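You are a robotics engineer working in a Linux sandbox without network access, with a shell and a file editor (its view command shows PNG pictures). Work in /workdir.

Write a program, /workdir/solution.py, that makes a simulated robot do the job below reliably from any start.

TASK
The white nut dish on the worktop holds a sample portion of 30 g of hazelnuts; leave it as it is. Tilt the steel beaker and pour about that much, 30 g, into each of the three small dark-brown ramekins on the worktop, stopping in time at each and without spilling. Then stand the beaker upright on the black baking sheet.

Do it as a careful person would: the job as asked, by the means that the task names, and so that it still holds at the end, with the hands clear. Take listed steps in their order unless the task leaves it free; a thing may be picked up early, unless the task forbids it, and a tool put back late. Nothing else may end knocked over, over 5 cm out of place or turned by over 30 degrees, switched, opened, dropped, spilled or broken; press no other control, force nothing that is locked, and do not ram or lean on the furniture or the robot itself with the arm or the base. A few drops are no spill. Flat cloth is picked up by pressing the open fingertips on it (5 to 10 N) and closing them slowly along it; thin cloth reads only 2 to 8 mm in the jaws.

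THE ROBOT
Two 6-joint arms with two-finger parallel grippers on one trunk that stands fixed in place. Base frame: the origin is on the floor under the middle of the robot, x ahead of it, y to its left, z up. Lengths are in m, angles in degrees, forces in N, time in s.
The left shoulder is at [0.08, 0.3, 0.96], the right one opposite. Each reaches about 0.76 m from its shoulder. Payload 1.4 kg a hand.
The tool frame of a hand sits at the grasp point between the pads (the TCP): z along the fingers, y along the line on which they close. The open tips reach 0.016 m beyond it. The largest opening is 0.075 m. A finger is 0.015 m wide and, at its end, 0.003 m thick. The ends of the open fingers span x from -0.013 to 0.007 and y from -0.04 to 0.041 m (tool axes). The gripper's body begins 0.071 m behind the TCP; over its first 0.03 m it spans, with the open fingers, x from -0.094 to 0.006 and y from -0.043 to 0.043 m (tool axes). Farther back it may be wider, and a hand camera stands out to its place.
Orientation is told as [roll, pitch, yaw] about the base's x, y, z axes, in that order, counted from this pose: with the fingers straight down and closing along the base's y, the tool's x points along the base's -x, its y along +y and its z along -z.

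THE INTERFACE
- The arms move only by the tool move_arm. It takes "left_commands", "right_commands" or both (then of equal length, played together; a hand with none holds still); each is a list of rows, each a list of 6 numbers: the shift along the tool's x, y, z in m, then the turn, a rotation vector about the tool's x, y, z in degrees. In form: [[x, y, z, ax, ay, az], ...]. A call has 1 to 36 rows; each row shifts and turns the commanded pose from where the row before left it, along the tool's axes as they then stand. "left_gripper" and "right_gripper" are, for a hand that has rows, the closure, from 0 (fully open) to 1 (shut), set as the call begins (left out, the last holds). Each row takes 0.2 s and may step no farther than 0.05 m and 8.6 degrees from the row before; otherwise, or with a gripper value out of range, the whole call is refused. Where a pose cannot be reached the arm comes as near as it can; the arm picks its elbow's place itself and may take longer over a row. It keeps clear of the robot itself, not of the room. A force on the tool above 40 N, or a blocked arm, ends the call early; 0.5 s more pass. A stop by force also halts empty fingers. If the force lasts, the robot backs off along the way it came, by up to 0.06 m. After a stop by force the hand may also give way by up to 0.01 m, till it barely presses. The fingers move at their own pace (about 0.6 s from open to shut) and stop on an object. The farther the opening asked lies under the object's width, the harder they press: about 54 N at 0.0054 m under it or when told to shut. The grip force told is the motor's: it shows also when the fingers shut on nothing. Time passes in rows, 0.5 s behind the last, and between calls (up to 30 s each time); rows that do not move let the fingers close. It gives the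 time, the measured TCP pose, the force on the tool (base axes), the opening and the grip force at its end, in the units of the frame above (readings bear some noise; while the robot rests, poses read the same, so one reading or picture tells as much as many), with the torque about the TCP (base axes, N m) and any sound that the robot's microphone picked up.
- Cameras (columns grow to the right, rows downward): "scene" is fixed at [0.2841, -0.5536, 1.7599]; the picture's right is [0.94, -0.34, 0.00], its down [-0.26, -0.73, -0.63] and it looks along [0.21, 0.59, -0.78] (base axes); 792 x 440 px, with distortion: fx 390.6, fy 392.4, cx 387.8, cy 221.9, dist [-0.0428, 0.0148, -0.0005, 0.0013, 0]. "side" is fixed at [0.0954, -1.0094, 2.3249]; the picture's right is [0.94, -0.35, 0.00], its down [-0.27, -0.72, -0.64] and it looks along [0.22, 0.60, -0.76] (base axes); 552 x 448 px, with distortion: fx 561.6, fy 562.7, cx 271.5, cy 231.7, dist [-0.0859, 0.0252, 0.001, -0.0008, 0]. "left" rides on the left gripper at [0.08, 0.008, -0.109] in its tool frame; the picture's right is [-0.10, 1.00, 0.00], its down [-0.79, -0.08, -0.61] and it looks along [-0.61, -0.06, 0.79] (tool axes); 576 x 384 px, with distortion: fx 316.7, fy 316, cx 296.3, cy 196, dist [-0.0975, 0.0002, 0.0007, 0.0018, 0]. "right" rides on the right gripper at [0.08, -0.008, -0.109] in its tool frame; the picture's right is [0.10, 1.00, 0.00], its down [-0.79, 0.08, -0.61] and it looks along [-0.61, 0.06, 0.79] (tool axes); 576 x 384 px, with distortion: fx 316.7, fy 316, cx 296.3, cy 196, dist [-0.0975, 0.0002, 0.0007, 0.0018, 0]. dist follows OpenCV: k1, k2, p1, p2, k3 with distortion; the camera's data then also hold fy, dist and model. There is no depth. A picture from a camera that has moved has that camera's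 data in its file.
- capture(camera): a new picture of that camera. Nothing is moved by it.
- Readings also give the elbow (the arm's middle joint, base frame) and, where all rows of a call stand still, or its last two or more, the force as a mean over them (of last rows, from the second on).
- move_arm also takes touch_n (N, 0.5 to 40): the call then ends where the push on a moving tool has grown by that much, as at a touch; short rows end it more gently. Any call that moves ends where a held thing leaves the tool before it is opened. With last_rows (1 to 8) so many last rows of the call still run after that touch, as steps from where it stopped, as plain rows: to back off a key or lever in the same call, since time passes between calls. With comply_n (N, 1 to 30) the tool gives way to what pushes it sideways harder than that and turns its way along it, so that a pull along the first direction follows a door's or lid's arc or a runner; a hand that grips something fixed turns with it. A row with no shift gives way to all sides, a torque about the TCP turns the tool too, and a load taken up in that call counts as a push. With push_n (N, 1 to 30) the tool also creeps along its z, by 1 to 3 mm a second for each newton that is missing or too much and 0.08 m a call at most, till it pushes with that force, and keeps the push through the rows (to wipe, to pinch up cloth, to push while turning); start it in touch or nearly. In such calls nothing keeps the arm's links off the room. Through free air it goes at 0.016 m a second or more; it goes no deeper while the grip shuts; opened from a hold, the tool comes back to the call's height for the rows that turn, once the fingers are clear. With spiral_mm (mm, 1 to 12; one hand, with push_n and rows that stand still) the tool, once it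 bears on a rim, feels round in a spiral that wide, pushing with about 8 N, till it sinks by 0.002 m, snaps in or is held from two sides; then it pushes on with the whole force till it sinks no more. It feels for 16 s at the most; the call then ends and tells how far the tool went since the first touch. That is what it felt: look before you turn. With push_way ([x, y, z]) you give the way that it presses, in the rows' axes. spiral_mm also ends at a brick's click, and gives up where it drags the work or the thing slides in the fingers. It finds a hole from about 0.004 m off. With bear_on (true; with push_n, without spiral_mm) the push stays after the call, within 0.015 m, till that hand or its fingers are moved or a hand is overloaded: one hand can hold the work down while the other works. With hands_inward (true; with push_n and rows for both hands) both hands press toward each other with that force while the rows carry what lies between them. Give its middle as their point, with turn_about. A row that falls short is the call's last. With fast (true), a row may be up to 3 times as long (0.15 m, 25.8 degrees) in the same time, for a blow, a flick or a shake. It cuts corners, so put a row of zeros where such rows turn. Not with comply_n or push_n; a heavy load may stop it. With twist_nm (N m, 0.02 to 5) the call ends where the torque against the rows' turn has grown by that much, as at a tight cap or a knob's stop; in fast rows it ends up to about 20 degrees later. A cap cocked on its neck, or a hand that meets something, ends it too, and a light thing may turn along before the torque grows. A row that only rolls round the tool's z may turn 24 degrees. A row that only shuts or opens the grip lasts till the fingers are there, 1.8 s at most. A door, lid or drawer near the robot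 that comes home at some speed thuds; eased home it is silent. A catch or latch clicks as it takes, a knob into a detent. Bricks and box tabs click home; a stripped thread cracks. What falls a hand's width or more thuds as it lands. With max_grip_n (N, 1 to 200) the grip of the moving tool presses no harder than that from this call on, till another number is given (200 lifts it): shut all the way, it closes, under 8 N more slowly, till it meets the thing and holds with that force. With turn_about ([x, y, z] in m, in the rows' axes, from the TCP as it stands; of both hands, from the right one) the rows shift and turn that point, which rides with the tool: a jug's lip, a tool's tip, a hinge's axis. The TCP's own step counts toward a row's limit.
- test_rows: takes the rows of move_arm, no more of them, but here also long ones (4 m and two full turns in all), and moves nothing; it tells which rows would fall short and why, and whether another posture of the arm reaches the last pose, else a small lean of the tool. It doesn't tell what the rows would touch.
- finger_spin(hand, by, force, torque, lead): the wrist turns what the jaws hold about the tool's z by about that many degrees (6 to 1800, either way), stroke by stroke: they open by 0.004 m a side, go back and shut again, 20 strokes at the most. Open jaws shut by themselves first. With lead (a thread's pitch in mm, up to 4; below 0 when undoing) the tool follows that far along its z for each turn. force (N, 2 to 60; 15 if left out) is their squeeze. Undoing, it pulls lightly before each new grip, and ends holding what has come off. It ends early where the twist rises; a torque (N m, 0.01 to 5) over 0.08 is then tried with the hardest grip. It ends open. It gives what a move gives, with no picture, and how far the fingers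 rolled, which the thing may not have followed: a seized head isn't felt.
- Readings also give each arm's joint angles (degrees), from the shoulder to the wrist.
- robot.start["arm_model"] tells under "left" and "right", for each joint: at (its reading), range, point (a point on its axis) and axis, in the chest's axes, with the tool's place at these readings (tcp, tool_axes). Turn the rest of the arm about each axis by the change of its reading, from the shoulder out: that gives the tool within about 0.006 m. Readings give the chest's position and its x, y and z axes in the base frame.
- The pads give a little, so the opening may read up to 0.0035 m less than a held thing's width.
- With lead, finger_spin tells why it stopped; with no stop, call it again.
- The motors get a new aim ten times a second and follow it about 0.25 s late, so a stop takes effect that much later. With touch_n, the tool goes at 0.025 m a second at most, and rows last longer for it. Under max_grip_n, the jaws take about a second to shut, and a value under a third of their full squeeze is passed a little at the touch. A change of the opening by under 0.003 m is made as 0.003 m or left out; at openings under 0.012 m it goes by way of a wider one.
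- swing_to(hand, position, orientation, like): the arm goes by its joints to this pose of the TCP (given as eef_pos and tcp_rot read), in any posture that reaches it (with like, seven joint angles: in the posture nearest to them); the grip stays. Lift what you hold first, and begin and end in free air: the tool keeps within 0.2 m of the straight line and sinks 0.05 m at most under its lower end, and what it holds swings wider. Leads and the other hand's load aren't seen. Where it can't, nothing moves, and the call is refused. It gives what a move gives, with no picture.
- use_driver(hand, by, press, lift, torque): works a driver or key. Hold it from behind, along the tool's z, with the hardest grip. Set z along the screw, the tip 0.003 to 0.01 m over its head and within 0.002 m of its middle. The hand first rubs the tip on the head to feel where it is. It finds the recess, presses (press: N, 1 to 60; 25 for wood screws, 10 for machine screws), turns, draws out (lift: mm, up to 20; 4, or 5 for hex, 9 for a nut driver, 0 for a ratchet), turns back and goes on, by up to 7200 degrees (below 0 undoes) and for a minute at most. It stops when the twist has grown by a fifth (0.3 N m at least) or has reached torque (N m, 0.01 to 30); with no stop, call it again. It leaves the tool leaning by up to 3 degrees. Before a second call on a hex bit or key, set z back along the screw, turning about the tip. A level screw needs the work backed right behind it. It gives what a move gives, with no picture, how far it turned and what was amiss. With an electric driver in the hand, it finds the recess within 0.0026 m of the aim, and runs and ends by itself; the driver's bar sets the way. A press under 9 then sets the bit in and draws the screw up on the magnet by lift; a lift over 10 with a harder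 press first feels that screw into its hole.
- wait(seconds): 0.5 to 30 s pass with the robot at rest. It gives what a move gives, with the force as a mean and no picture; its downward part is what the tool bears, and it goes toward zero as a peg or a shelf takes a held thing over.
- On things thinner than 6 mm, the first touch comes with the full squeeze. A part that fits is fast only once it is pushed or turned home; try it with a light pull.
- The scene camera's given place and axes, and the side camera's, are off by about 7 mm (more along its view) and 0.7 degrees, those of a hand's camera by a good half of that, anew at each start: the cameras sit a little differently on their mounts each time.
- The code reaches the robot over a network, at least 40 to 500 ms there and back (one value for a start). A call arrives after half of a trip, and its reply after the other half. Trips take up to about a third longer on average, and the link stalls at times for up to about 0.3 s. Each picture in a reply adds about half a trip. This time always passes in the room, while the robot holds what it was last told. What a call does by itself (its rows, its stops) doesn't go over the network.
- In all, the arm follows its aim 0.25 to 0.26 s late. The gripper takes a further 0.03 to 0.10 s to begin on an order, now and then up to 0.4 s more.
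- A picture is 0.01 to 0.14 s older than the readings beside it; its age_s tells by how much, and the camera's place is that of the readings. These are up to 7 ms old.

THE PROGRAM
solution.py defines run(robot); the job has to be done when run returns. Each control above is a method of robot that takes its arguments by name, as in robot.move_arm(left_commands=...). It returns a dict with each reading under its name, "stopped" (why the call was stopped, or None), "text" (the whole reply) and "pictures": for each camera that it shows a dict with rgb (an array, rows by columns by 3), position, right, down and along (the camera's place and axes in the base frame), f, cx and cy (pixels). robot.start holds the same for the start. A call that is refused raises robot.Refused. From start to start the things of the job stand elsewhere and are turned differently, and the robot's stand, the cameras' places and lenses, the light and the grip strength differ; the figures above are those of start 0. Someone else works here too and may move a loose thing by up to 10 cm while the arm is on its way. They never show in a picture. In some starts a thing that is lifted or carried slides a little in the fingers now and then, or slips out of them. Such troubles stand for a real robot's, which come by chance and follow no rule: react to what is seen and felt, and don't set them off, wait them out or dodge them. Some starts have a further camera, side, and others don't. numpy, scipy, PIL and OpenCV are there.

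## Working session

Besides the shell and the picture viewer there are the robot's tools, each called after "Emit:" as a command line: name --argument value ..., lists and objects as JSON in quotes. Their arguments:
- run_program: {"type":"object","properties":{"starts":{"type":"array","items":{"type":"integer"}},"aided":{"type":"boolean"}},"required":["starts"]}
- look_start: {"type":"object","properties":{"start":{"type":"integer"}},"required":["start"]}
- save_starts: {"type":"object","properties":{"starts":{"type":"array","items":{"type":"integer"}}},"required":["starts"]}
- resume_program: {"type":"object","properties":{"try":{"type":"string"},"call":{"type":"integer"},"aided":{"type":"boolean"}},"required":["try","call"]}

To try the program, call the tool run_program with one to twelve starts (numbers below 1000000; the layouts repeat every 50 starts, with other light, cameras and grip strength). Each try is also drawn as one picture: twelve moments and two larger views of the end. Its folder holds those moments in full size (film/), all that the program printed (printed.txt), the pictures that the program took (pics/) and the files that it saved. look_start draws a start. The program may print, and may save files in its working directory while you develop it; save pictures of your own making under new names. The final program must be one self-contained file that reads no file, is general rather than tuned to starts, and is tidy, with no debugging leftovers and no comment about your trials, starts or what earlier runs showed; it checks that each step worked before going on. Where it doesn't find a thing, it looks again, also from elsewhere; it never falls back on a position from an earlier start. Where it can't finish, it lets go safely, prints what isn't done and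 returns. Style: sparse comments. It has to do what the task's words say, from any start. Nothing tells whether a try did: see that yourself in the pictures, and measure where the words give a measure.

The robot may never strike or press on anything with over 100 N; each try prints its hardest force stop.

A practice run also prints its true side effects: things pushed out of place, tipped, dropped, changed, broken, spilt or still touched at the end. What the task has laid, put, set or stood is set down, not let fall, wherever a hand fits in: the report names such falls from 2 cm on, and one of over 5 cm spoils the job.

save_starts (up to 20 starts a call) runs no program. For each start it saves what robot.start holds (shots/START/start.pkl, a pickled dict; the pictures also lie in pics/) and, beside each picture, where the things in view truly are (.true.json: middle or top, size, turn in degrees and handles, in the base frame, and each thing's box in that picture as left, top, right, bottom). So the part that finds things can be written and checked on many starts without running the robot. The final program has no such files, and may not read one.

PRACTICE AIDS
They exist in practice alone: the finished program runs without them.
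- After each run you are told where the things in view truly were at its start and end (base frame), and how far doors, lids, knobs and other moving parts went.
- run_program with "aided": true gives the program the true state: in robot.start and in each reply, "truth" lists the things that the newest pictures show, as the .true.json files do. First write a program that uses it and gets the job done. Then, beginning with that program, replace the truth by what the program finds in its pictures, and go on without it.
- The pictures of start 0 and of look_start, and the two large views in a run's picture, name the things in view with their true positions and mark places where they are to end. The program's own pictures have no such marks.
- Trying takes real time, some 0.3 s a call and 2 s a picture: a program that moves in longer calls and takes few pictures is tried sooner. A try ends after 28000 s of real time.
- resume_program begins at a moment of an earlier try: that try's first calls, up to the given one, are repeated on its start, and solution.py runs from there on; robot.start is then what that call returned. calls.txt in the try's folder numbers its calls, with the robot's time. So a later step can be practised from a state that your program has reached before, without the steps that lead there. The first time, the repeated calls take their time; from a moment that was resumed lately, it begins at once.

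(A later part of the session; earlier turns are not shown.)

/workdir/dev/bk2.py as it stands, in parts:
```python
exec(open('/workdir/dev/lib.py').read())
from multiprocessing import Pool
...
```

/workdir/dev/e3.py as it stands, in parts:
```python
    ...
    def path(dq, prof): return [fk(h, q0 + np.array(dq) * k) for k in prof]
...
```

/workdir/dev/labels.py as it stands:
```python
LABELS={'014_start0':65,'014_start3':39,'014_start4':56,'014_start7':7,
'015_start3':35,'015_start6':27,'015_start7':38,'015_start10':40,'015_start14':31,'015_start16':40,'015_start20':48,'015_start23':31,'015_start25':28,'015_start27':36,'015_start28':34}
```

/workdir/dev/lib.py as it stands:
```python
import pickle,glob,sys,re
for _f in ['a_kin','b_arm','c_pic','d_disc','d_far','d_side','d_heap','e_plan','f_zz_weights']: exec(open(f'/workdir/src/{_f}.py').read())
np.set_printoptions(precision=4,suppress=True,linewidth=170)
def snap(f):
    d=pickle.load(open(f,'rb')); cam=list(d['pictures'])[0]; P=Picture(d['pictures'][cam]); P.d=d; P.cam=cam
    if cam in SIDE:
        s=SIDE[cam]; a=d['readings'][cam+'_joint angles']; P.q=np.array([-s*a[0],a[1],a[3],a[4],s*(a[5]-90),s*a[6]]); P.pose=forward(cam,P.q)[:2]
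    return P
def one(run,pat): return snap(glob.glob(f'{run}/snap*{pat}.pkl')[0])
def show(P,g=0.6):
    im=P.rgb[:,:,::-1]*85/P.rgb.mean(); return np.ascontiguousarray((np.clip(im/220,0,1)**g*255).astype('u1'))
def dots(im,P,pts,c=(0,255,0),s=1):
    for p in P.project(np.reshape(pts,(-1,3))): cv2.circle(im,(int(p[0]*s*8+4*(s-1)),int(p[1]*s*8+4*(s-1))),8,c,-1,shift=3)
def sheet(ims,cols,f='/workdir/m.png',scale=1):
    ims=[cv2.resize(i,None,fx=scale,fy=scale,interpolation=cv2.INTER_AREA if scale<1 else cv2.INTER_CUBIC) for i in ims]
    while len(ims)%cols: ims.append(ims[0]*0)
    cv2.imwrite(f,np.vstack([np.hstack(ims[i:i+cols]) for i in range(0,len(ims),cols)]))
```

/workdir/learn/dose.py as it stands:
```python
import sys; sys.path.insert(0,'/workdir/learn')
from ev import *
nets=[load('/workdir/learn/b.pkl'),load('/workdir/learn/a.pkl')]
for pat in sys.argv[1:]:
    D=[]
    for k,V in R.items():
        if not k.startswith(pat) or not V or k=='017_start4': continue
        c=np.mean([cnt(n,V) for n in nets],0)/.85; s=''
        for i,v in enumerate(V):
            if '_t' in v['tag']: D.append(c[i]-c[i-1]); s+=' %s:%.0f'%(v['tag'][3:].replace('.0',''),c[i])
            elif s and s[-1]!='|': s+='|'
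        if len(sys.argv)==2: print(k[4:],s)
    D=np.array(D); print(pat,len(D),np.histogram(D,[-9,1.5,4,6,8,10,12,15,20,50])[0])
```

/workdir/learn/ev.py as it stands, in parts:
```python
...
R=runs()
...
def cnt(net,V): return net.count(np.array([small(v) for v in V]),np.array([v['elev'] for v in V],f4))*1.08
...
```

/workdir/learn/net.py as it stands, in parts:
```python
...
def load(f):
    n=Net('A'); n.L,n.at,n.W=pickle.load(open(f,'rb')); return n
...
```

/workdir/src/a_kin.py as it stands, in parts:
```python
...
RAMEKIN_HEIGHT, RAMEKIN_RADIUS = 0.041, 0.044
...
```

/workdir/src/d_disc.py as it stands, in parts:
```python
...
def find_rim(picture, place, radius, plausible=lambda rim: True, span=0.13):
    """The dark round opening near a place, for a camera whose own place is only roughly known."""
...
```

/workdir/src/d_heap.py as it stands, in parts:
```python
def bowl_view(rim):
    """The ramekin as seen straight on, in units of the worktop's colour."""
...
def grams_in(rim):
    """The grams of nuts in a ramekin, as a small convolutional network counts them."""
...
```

```bash
cd /workdir; grep -n "shape\|SHAPE\|tilt +=\|tilt =" dev/g3.py dev/g2.py | cut -c1-220; grep -n "^LIP_\|^LOOKING" runs/016_start3/solution.py; python learn/dose.py 016 | cut -c1-420 | head -12
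```

```text
dev/g3.py:1:SHAPES = dict(A=(16, 8, 0, 8, 16, 16, 16, 16, 22), B=(16, 8, 0, 16, 16, 16, 16, 22), C=(16, 16, -4, 16, 16, 16, 16, 22))
dev/g3.py:11:    tilt = 95; first = True
dev/g3.py:18:            A.dose(rim, stance, tilt, SHAPES[pol]); robot.tag = '%d_t%.1f' % (n, tilt); r = A.see_ramekin(rim); rim = r.place; est = crude(bowl_view(r), E); log.append('%g:%.0f' % (tilt, est))
dev/g3.py:20:            tilt += 2 if est < 2.5 and first else 1 if est < 8 else 0.5 if est - was < 2.5 else 0
dev/g2.py:18:    stance, room = pouring_stance('right', A.grip, rim, (80, 112)); tilt = 90; log = []
dev/g2.py:22:        tilt += 3 if est < 2 else 2 if est < 10 else 1
376:LIP_ABOVE_RIM, LIP_BEFORE_MIDDLE = 0.023, 0.010
377:LOOKING_TILT = 76.0
start10  93:0 95:2 97:9 98:16 98:23 98:23 98.5:24 98.5:32| 96.5:7 97.5:15 98.5:18 98.5:18 99:19 99.5:26 99.5:25 100:29| 98:0 99:5 100:5 101:10 101:14 101:17 101.5:25 101.5:30 101.5:30|
start14  93:2 95:5 96:11 97:14 97:14 97:20 97.5:22 97.5:24 98:31| 96:0 97:0 98:0 99:3 100:3 101:3 102:10 103:11 104:13 104:22 104:27| 102:3 103:11 103:12 103.5:17 103.5:24|
start16  93:0 95:0 97:6 99:6 101:9 102:18 102:25 102:35 102.5:38| 100.5:2 101.5:4 102.5:4 103.5:14 103.5:17 104:18 104.5:24 104.5:27 104.5:30| 102.5:0 103.5:3 104.5:5 105.5:14 105.5:14 105.5:16 106:20 106:23 106.5:29 106.5:31 107:36|
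start20  93:1 95:4 97:9 98:13 99:17 99:21 99.5:22 99.5:23 100:26 100.5:26 100.5:24| 98.5:1 99.5:4 100.5:6 101.5:7 102.5:11 103.5:15 104.5:19 104.5:25 105:35 105:40 105:43 105.5:48| 103.5:1 104.5:6 105.5:7 106.5:16 106.5:19 107:25 107:30|
start23  93:0 95:0 97:7 98:7 99:19 99:28 99:33 99.5:33 100:41| 98:0 99:2 100:7 101:10 102:11 103:14 104:19 105:24 105:27 105:35 105:46| 103:2 104:2 105:4 106:4 107:6 108:8 109:8 110:8 111:7 112:8 113:8 114:8 115:8 116:8 117:8 118:8 119:8 120:8 121:8|
start25  93:3 95:7 96:6 97:15 97:16 97.5:17 97.5:18 97.5:17 98:18 98.5:22 99:23 99.5:30 100:35| 98:1 99:5 100:5 101:14 101:17 101:21 101:21 101.5:29| 99.5:0 100.5:1 101.5:1 102.5:2 103.5:13 103.5:15 103.5:19 104:28 104.5:30 105:35|
start27  93:2 95:3 97:3 98:3 99:5 100:6 101:8 102:13 103:14 103.5:17 104:21 104.5:22 105.5:38| 103.5:6 104.5:9 105.5:10 106.5:16 106.5:17 107:16 107.5:21 107.5:19 108:20 108.5:22 109:23 109.5:27 110:25 110.5:28 111:27 111.5:28 112:28 112.5:32 113:31 113.5:30 114:31 114.5:29 115:31 115.5:29 116:30 116.5:31| 119.5:0 120.5:1 121.5:1|
start28  93:0 95:0 97:3 99:4 101:5 102:11 103:17 103:28| 101:0 102:10 103:14 104:22 104:29| 102:4 103:9 103:10 103.5:10 104:9 104.5:14 105:14 105.5:15 106:19 106:19 106:22 106.5:26 106.5:28|
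start3  93:7 94:8 95:10 96:12 97:14 97:23 97:23 97:23 97.5:25 98:28 98.5:31 99:31 99.5:34 100:34| 98:2 99:2 100:2 101:2 102:3 103:6 104:7 105:8 106:12 106:12 106.5:12 107.5:13 108.5:14 109.5:14 110.5:13 111:17 112:19 113:19| 120:0 121:0|
start6  93:0 95:0 97:0 99:0 101:7 102:13 103:19 103.5:28 103.5:31| 101.5:5 102.5:5 103.5:5 104.5:11 105.5:16 106.5:20 106.5:26 107:34 107:39| 105:7 105:6 105:7 105.5:9 106:9 106.5:16 106.5:16 107:16 107.5:20 108:22 108:23 108.5:25 109:26 109.5:26 110:26 110.5:27|
start7  93:0 95:0 97:0 99:2 101:1 103:1 105:9 106:12 106:14 106:18 106.5:18 107:19 107.5:19 108:21 108.5:23 109:26 109:35 109.5:33 110:35| 108:6 109:8 110:10 110:14 110:15 110:19| 108:6 109:9 109:11 109:13 109.5:12 109.5:12 110:19 110.5:25|
016 348 [156  90  49  26  20   5   1   1   0]
```

```bash
cd /workdir; python - <<'E'
exec(open('/workdir/dev/lib.py').read())
ims=[]
for s in (9,12,15,30):
    for f in sorted(glob.glob(f'runs/020_start{s}/snap*count*')):
        P=snap(f); im=cv2.resize(show(P,.8),(576,384))[:300]; cv2.putText(im,'%d %s'%(s,f[-10:-4]),(5,25),0,.8,(0,0,255),2); ims.append(im)
sheet(ims,3,scale=.8)
E
```

```text
(no output)
```

View /workdir/m.png

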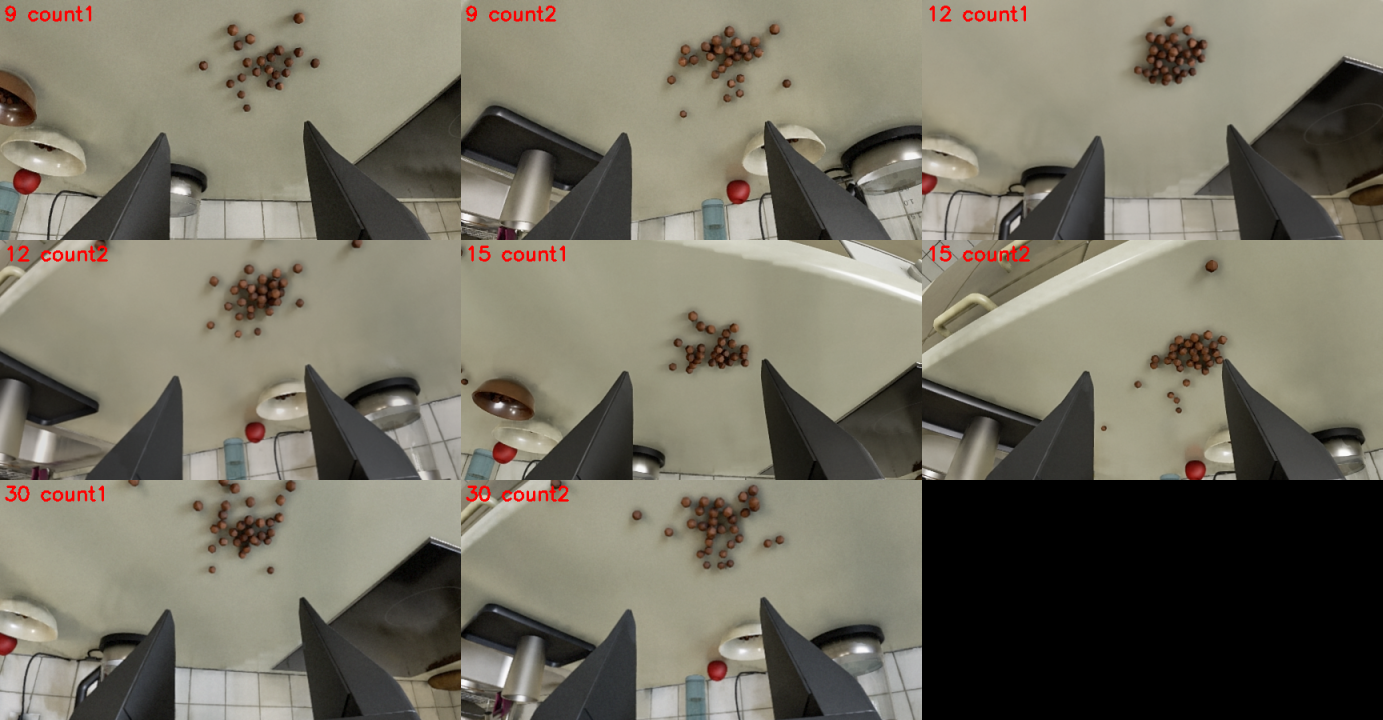

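```bash
cd /workdir; python dev/cache.py 020_start9; for s in 12 15 30 19; do python dev/cache.py 020_start$s; done; python - <<'E'
import sys; sys.path.insert(0,'learn')
from ev import *
nets=[load('learn/b.pkl'),load('learn/a.pkl')]
ims=[]
for r in ('020_start9','020_start12','020_start15','020_start30','017_start20','017_start10'):
    V=R[r]; row=[]
    for k in '012':
        W=[v for v in V if v['tag'][0]==k]
        for v in (W[0],W[-1]):
            im=np.ascontiguousarray((np.clip(np.nan_to_num(v['I'].astype('f4')/v['w'])/.8,0,1)**.6*255).astype('u1')[...,::-1]); im=cv2.resize(im,(220,220),interpolation=cv2.INTER_CUBIC)
            cv2.putText(im,'%s %s e%.0f %.0f/%.0f'%(r[-2:],v['cam'][0],v['elev'],cnt(nets[0],[v])[0]*1.165,cnt(nets[1],[v])[0]*1.19),(0,12),0,.45,(255,0,0)); row.append(im)
    ims.append(np.hstack(row))
cv2.imwrite('m.png',np.vstack(ims))
E
```

```text
(no output)
```

View /workdir/m.png

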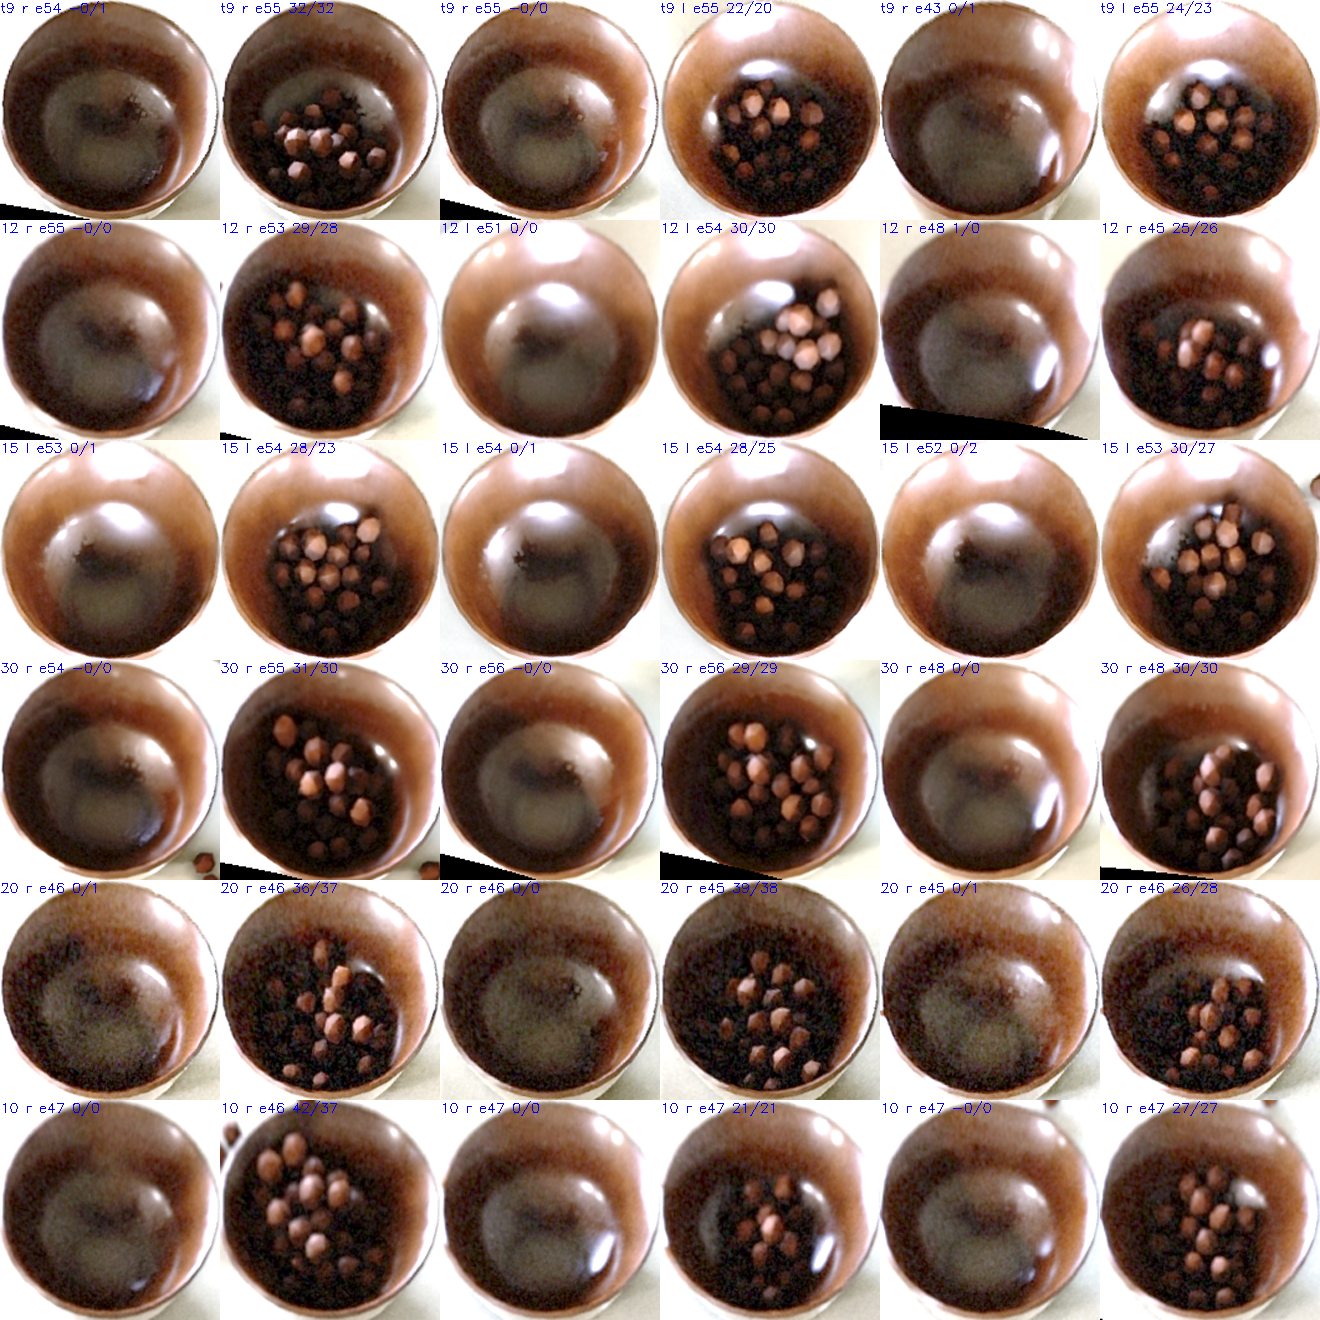

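```bash
cd /workdir; python - <<'E'
exec(open('/workdir/dev/lib.py').read())
ims=[]
for run,pats in (('020_start9',('left_1_t91.5','left_2_t91.5')),('020_start12',('right_2_t91_',))):
  for pat in pats:
    for f in sorted(glob.glob(f'runs/{run}/snap*{pat}*'))[-3:]:
        P=snap(f); out=[]
        for sp in (.13,.05,.02):
            r=find_rim(P,P.d['extra'],RAMEKIN_RADIUS,span=sp); out.append('%.1f q%.2f %s'%(grams_in(r),r.quality,(r.shape*1000).round(1)[[0,3,4]]))
            if sp==.13: r0=r
        print(f[-30:],out)
        im=np.ascontiguousarray((np.clip(np.nan_to_num(bowl_view(r0))/.8,0,1)**.6*255).astype('u1')[...,::-1]); ims.append(im)
sheet(ims,5,scale=1.4)
E
```

```text
/snap_043_left_1_t91.5_s22.pkl ['21.3 q0.94 [44.6 -0.8  0. ]', '21.3 q0.94 [44.6 -0.8  0. ]', '38.0 q0.58 [33.4  2.7  3.6]']
/snap_044_left_1_t91.5_s22.pkl ['22.7 q0.93 [44.6 -0.8  0. ]', '22.7 q0.93 [44.6 -0.8  0. ]', '25.6 q0.60 [39.8  0.9  1.5]']
/snap_045_left_1_t91.5_s22.pkl ['21.8 q0.93 [44.6 -0.8  0.1]', '21.8 q0.93 [44.6 -0.8  0.1]', '23.6 q0.62 [39.7  1.   1.5]']
/snap_068_left_2_t91.5_s22.pkl ['22.7 q0.99 [44.5 -0.6 -0.4]', '22.7 q0.99 [44.5 -0.6 -0.4]', '40.7 q0.56 [31.1 -1.   3.3]']
/snap_069_left_2_t91.5_s22.pkl ['24.4 q0.96 [44.5 -0.6 -0.4]', '24.5 q0.97 [44.5 -0.6 -0.4]', '54.0 q0.56 [31.3 -1.8  2.6]']
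/snap_070_left_2_t91.5_s22.pkl ['23.5 q0.99 [44.5 -0.6 -0.4]', '23.5 q0.99 [44.5 -0.6 -0.4]', '52.5 q0.57 [31.1 -1.5  2.7]']
2/snap_015_right_2_t91_s22.pkl ['18.8 q0.90 [44.3 -1.3 -0.4]', '18.8 q0.90 [44.3 -1.3 -0.4]', '23.7 q0.60 [36.8 -1.6  2.5]']
2/snap_016_right_2_t91_s22.pkl ['30.8 q0.90 [44.8 -1.3 -0.3]', '30.7 q0.90 [44.8 -1.3 -0.3]', '30.6 q0.89 [44.7 -1.4 -0.4]']
2/snap_017_right_2_t91_s22.pkl ['25.2 q0.89 [44.6 -1.3 -0.4]', '25.2 q0.89 [44.6 -1.3 -0.4]', '28.9 q0.81 [43.1 -0.7 -0.1]']
```

View /workdir/m.png

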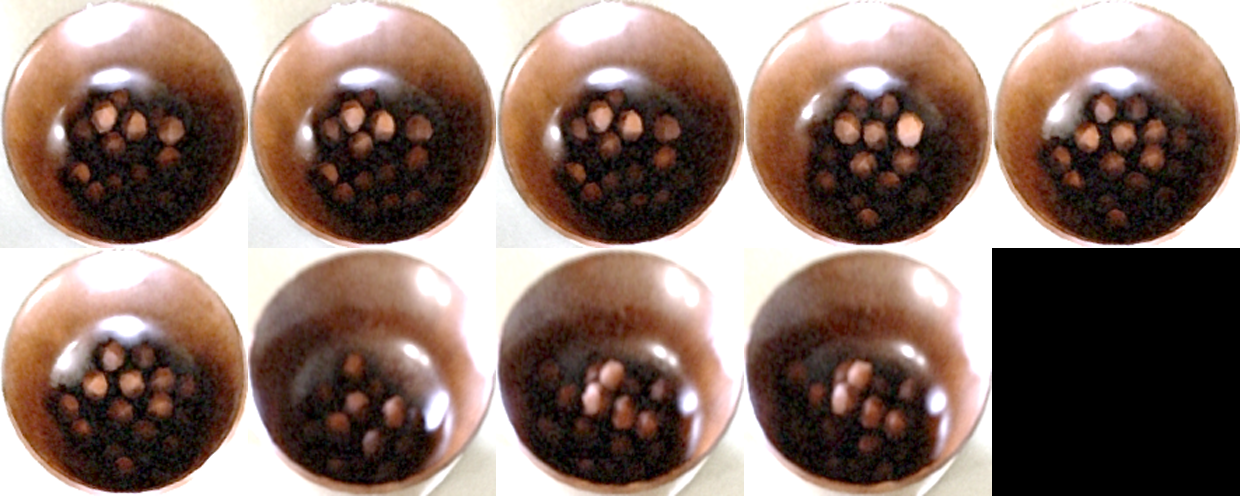

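```bash
cd /workdir && ls src dev learn && wc -l src/*.py && cat dev/mk.sh && cat src/a_kin.py src/b_arm.py
```

```text
dev:
arm0.py
base.py
bk.py
bk2.py
cache.py
cam.py
crude.py
ctl0.py
dump.py
e1.py
e10.py
e2.py
e3.py
e4.py
e5.py
e6.py
e7.py
e7base.py
e8.py
e9.py
f1.py
far.pkl
g1.py
g2.py
g3.py
g4.py
g5.py
geo.py
h1.py
h2.py
h3.py
hook.py
kin.py
labels.py
lay.py
lib.py
lib0.py
mk.sh
mont.py
moved.py
moved2.py
mv.py
mv1.py
mv2.py
mv3.py
ov.py
ov0.png
ov1.png
ov2.png
ov3.png
ov4.png
ov5.png
ov6.png
p1.py
p2.py
s1.py
s2.py
s3.py
s4.py
scatter.py
seq.py
st.py
t1.py
t2.py
t3.py
t4.py
t5.py
t6.py
t7.py
t8.py
tr.pkl
tr.py
trp.py
w1.py
w2.py
z.png
z.py

learn:
P.json
a.log
a.pkl
a0.pkl
b.log
b.pkl
build.py
dose.py
empties.pkl
ev.py
fit.py
g1.log
g2.log
gen.py
heap_head.py
look.py
net.py
real.py
synth.py
train.py
x1.npy
x2.npy
y1.npz
y2.npz
zoom.py

src:
a_kin.py
b_arm.py
c_pic.py
d_disc.py
d_far.py
d_heap.py
d_side.py
e_plan.py
f_hand.py
f_job.py
f_zz_weights.py
  124 src/a_kin.py
   97 src/b_arm.py
   34 src/c_pic.py
   87 src/d_disc.py
   95 src/d_far.py
   32 src/d_heap.py
   62 src/d_side.py
  136 src/e_plan.py
  232 src/f_hand.py
  169 src/f_job.py
  264 src/f_zz_weights.py
 1332 total
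#!/bin/bash
cd /workdir; cat src/[a-f]_*.py "$@" > solution.py; python -c "exec(open('solution.py').read())" && echo built
"""Pours a 30 g portion of hazelnuts into each of three ramekins and stands the beaker on the sheet."""
import base64
import itertools

import cv2
import numpy as np
from scipy.optimize import least_squares, linear_sum_assignment
from scipy.spatial.transform import Rotation

TOP = 0.92
BEAKER_HEIGHT, BEAKER_FOOT, BEAKER_MOUTH = 0.125, 0.028, 0.036
RAMEKIN_HEIGHT, RAMEKIN_RADIUS = 0.041, 0.044
SHEET_SIZE, SHEET_HEIGHT = (0.24, 0.18), 0.018
WORK_AREA = np.array([0.62, 0.0, TOP])
PORTION = 30.0
ENOUGH = PORTION - 3

SIDE = {'left': 1.0, 'right': -1.0}
UP = np.array([0.0, 0.0, 1.0])
FINGERS_DOWN = np.diag([-1.0, 1.0, -1.0])
LIMITS = np.array([[-140, 140], [-85, 115], [16, 170], [-84, 84], [-84, 84], [-116.5, 116.5]])
UPPER_ARM, FOREARM, WRIST_TO_TCP = 0.264, np.array([0.245, 0.0, 0.06]), np.array([0.044, 0.0, 0.1663])
STIFFNESS = np.array([80.0, 80, 80, 10, 10, 10])
FRICTION = np.array([0.3, 0.7, 0.45, 0.5, 0.4, 0.3])
PARKED, READY = np.array([0.0, -40, 129, 58, 0, 0]), np.array([0.0, -25, 100, 45, 0, 0])


class Trouble(Exception):
    """A step has failed, and may work after a new look."""


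class Hopeless(Exception):
    """The job cannot be finished."""


# Kinematics. A posture q holds the six joint angles in degrees; a pose is (position, axes).

def turn(axis, degrees):
    angle = np.radians(degrees)
    i, j = (axis + 1) % 3, (axis + 2) % 3
    m = np.zeros(np.shape(angle) + (3, 3))
    m[..., axis, axis] = 1
    m[..., i, i] = m[..., j, j] = np.cos(angle)
    m[..., j, i], m[..., i, j] = np.sin(angle), -np.sin(angle)
    return m


def unit(v):
    return np.asarray(v, float) / np.linalg.norm(v, axis=-1, keepdims=True)


def distance(a, b):
    return np.linalg.norm(np.asarray(a)[..., :2] - np.asarray(b)[..., :2], axis=-1)


def at_height(xy, z):
    return np.array([xy[0], xy[1], z])


def beaker_radius(depth):
    return BEAKER_MOUTH - (BEAKER_MOUTH - BEAKER_FOOT) * depth / BEAKER_HEIGHT


def arm_base(hand):
    return np.array([0.06, 0.3 * SIDE[hand], 0.96])


def bearing(hand, place):
    away = np.asarray(place)[:2] - arm_base(hand)[:2]
    return np.degrees(np.arctan2(away[1], away[0]))


def forward(hand, q):
    """The tool's pose and points along the forearm and wrist."""
    q = np.asarray(q, float)
    axes = turn(2, q[..., 0]) @ turn(1, q[..., 1])
    elbow = arm_base(hand) + turn(2, q[..., 0]) @ [0.02, 0, 0] + axes @ [0, 0, UPPER_ARM]
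    axes = axes @ turn(1, q[..., 2] - 90)
    links = [elbow + axes @ (FOREARM * [share, 1, 1]) for share in (0.5, 0.75, 1)]
    axes = axes @ turn(1, q[..., 3] - 90)
    wrist = links[-1] + axes @ [0, 0, -0.074]
    links.append(wrist + axes @ [0.05, 0, 0])
    axes = axes @ turn(0, q[..., 4]) @ turn(2, q[..., 5]) @ FINGERS_DOWN
    return wrist + axes @ WRIST_TO_TCP, axes, np.stack(links, -2)


def inverse(hand, position, axes):
    """The posture for a pose, or the nearest one that leaves the elbow bent: a stretched arm misreads forces."""
    wrist = position - axes @ WRIST_TO_TCP - arm_base(hand)
    q1 = np.degrees(np.arctan2(wrist[1], wrist[0]))
    m = turn(2, -q1) @ axes
    pitch = np.degrees(np.arctan2(-m[0, 2], -m[2, 2]))
    m = turn(1, -pitch) @ m
    q5, q6 = np.degrees([np.arcsin(np.clip(m[1, 2], -1, 1)), np.arctan2(-m[0, 1], -m[0, 0])])
    out = np.hypot(wrist[0], wrist[1]) - 0.02 + 0.074 * np.sin(np.radians(pitch))
    up = wrist[2] + 0.074 * np.cos(np.radians(pitch))
    fore = np.linalg.norm(FOREARM)
    bend = np.arccos(np.clip((out ** 2 + up ** 2 - UPPER_ARM ** 2 - fore ** 2) / (2 * UPPER_ARM * fore), -1, 0.94))
    q2 = np.degrees(np.arctan2(out, up) - np.arctan2(fore * np.sin(bend), UPPER_ARM + fore * np.cos(bend)))
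    q3 = np.degrees(bend + np.arctan2(FOREARM[2], FOREARM[0]))
    return np.array([q1, q2, q3, (pitch - q2 - q3) % 360 - 180, q5, q6])


def joint_room(postures):
    """Degrees left to the nearest limit; negative for a pose out of reach."""
    q = np.atleast_2d(postures)
    return min((q - LIMITS[:, 0] - [0, 0, 19, 0, 0, 0]).min(), (LIMITS[:, 1] - q).min())


def hand_axes(heading, pitch, roll=0.0):
    return turn(2, heading) @ turn(1, pitch - 90) @ turn(2, roll) @ FINGERS_DOWN


def camera_mount(hand):
    """The hand camera's place in the tool frame, and its right, down and along axes as rows."""
    s = SIDE[hand]
    u, _, v = np.linalg.svd([[-0.10 * s, 1, 0], [-0.79, -0.08 * s, -0.61], [-0.61, -0.06 * s, 0.79]])
    return np.array([0.08, 0.008 * s, -0.109]), u @ v


def droop(hand, q, load):
    """How far each joint gives under a load (kg) at the tool."""
    height = forward(hand, np.vstack([q, q + 0.01 * np.eye(6)]))[0][:, 2]
    return np.degrees(-9.81 * load * (height[1:] - height[0]) / np.radians(0.01) / STIFFNESS)


class Arm:
    """Moves one arm through postures, allowing for its droop and friction."""

    def __init__(self, robot, hand):
        self.robot, self.hand = robot, hand
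        self.load, self.adrift = 0.0, False
        self.take(robot.start)
        self.restart()

    def take(self, reply):
        s, angles = SIDE[self.hand], reply[self.hand + '_joint angles']
        self.measured = np.array([-s * angles[0], angles[1], angles[3], angles[4], s * (angles[5] - 90), s * angles[6]])
        self.opening = reply[self.hand + '_opening']

    def restart(self):
        self.q, self.lead, self.trim = self.measured.copy(), np.zeros(6), np.zeros(6)
        self.command = forward(self.hand, self.q - droop(self.hand, self.q, self.load))[:2]

    def anchor(self):
        """Makes the robot's commanded pose the one kept here again."""
        position, axes = self.command
        angles = Rotation.from_matrix(axes @ FINGERS_DOWN).as_euler('xyz', degrees=True)
        self.take(self.robot.swing_to(hand=self.hand, position=position.tolist(), orientation=angles.tolist()))
        self.adrift = False

    @property
    def pose(self):
        return forward(self.hand, self.measured)[:2]

    def rows(self, postures, fast):
        rows = []
        for q in postures:
            self.lead = np.clip(self.lead + 3 * (q - self.q), -FRICTION, FRICTION)
            self.q = np.array(q, float)
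            aim = q - droop(self.hand, q, self.load) + self.lead + self.trim
            position, axes, _ = forward(self.hand, np.clip(aim, LIMITS[:, 0] - 1, LIMITS[:, 1] + 1))
            shift = self.command[1].T @ (position - self.command[0])
            spin = Rotation.from_matrix(self.command[1].T @ axes).as_rotvec(degrees=True)
            parts = int(max(np.linalg.norm(shift) / 0.0499, np.linalg.norm(spin) / 8.59) / (3 if fast else 1)) + 1
            for k in range(parts):
                done = Rotation.from_rotvec(spin * k / parts, degrees=True).as_matrix()
                rows.append([float(v) for v in np.r_[done.T @ shift, spin] / parts])
            self.command = position, axes
        return rows

    def follow(self, postures, closure=None, fast=False):
        rows = self.rows(postures, fast)
        for first in range(0, len(rows), 36):
            order = {self.hand + '_commands': rows[first:first + 36], 'fast': fast}
            if closure is not None:
                order[self.hand + '_gripper'] = closure
            reply = self.robot.move_arm(**order)
            self.take(reply)
            if reply['stopped']:
                self.restart()
                self.adrift = True
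                raise Trouble(f'the {self.hand} arm was stopped: {reply["stopped"]}')
            self.adrift |= 'out of reach' in reply['text']

    def steps(self, start, end, stride=0.042, angle=7.5):
        """Postures along the straight way in joint space, one for each row."""
        for count in itertools.count(1):
            path = np.linspace(start, end, count + 1)
            positions, axes, _ = forward(self.hand, path)
            spins = Rotation.from_matrix(np.swapaxes(axes[:-1], 1, 2) @ axes[1:]).magnitude()
            if np.linalg.norm(np.diff(positions, axis=0), axis=1).max() < stride and np.degrees(spins.max()) < angle:
                return list(path[1:])

    def way(self, *postures, **pace):
        stops = [self.q, *postures]
        return [q for start, end in zip(stops, stops[1:]) for q in self.steps(start, end, **pace)]

    def go(self, *postures, closure=None, **pace):
        self.follow(self.way(*postures, **pace), closure)

    def miss(self):
        return forward(self.hand, self.q)[0] - self.pose[0]

    def settle(self, within=0.002, tries=3):
        for _ in range(tries):
            if np.linalg.norm(self.miss()) < within:
                return
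            error = self.q - self.measured
            stuck = np.abs(error) > 0.12
            self.trim += np.where(stuck, np.where(error * self.lead > 0, 0.9, 0.3) * error, 0)
            self.lead = np.where(stuck, FRICTION * np.sign(error), self.lead)
            self.follow([self.q])

    def weigh(self, trust=1.0):
        """Corrects the load from how far the wrist hangs below its posture."""
        per_kg = droop(self.hand, self.q, 1.0)
        self.load = float(np.clip(self.load + trust * (self.measured - self.q)[3] / per_kg[3], 0.05, 0.5))

    def picture(self):
        return Picture(self.robot.capture(camera=self.hand)['pictures'][self.hand])
```

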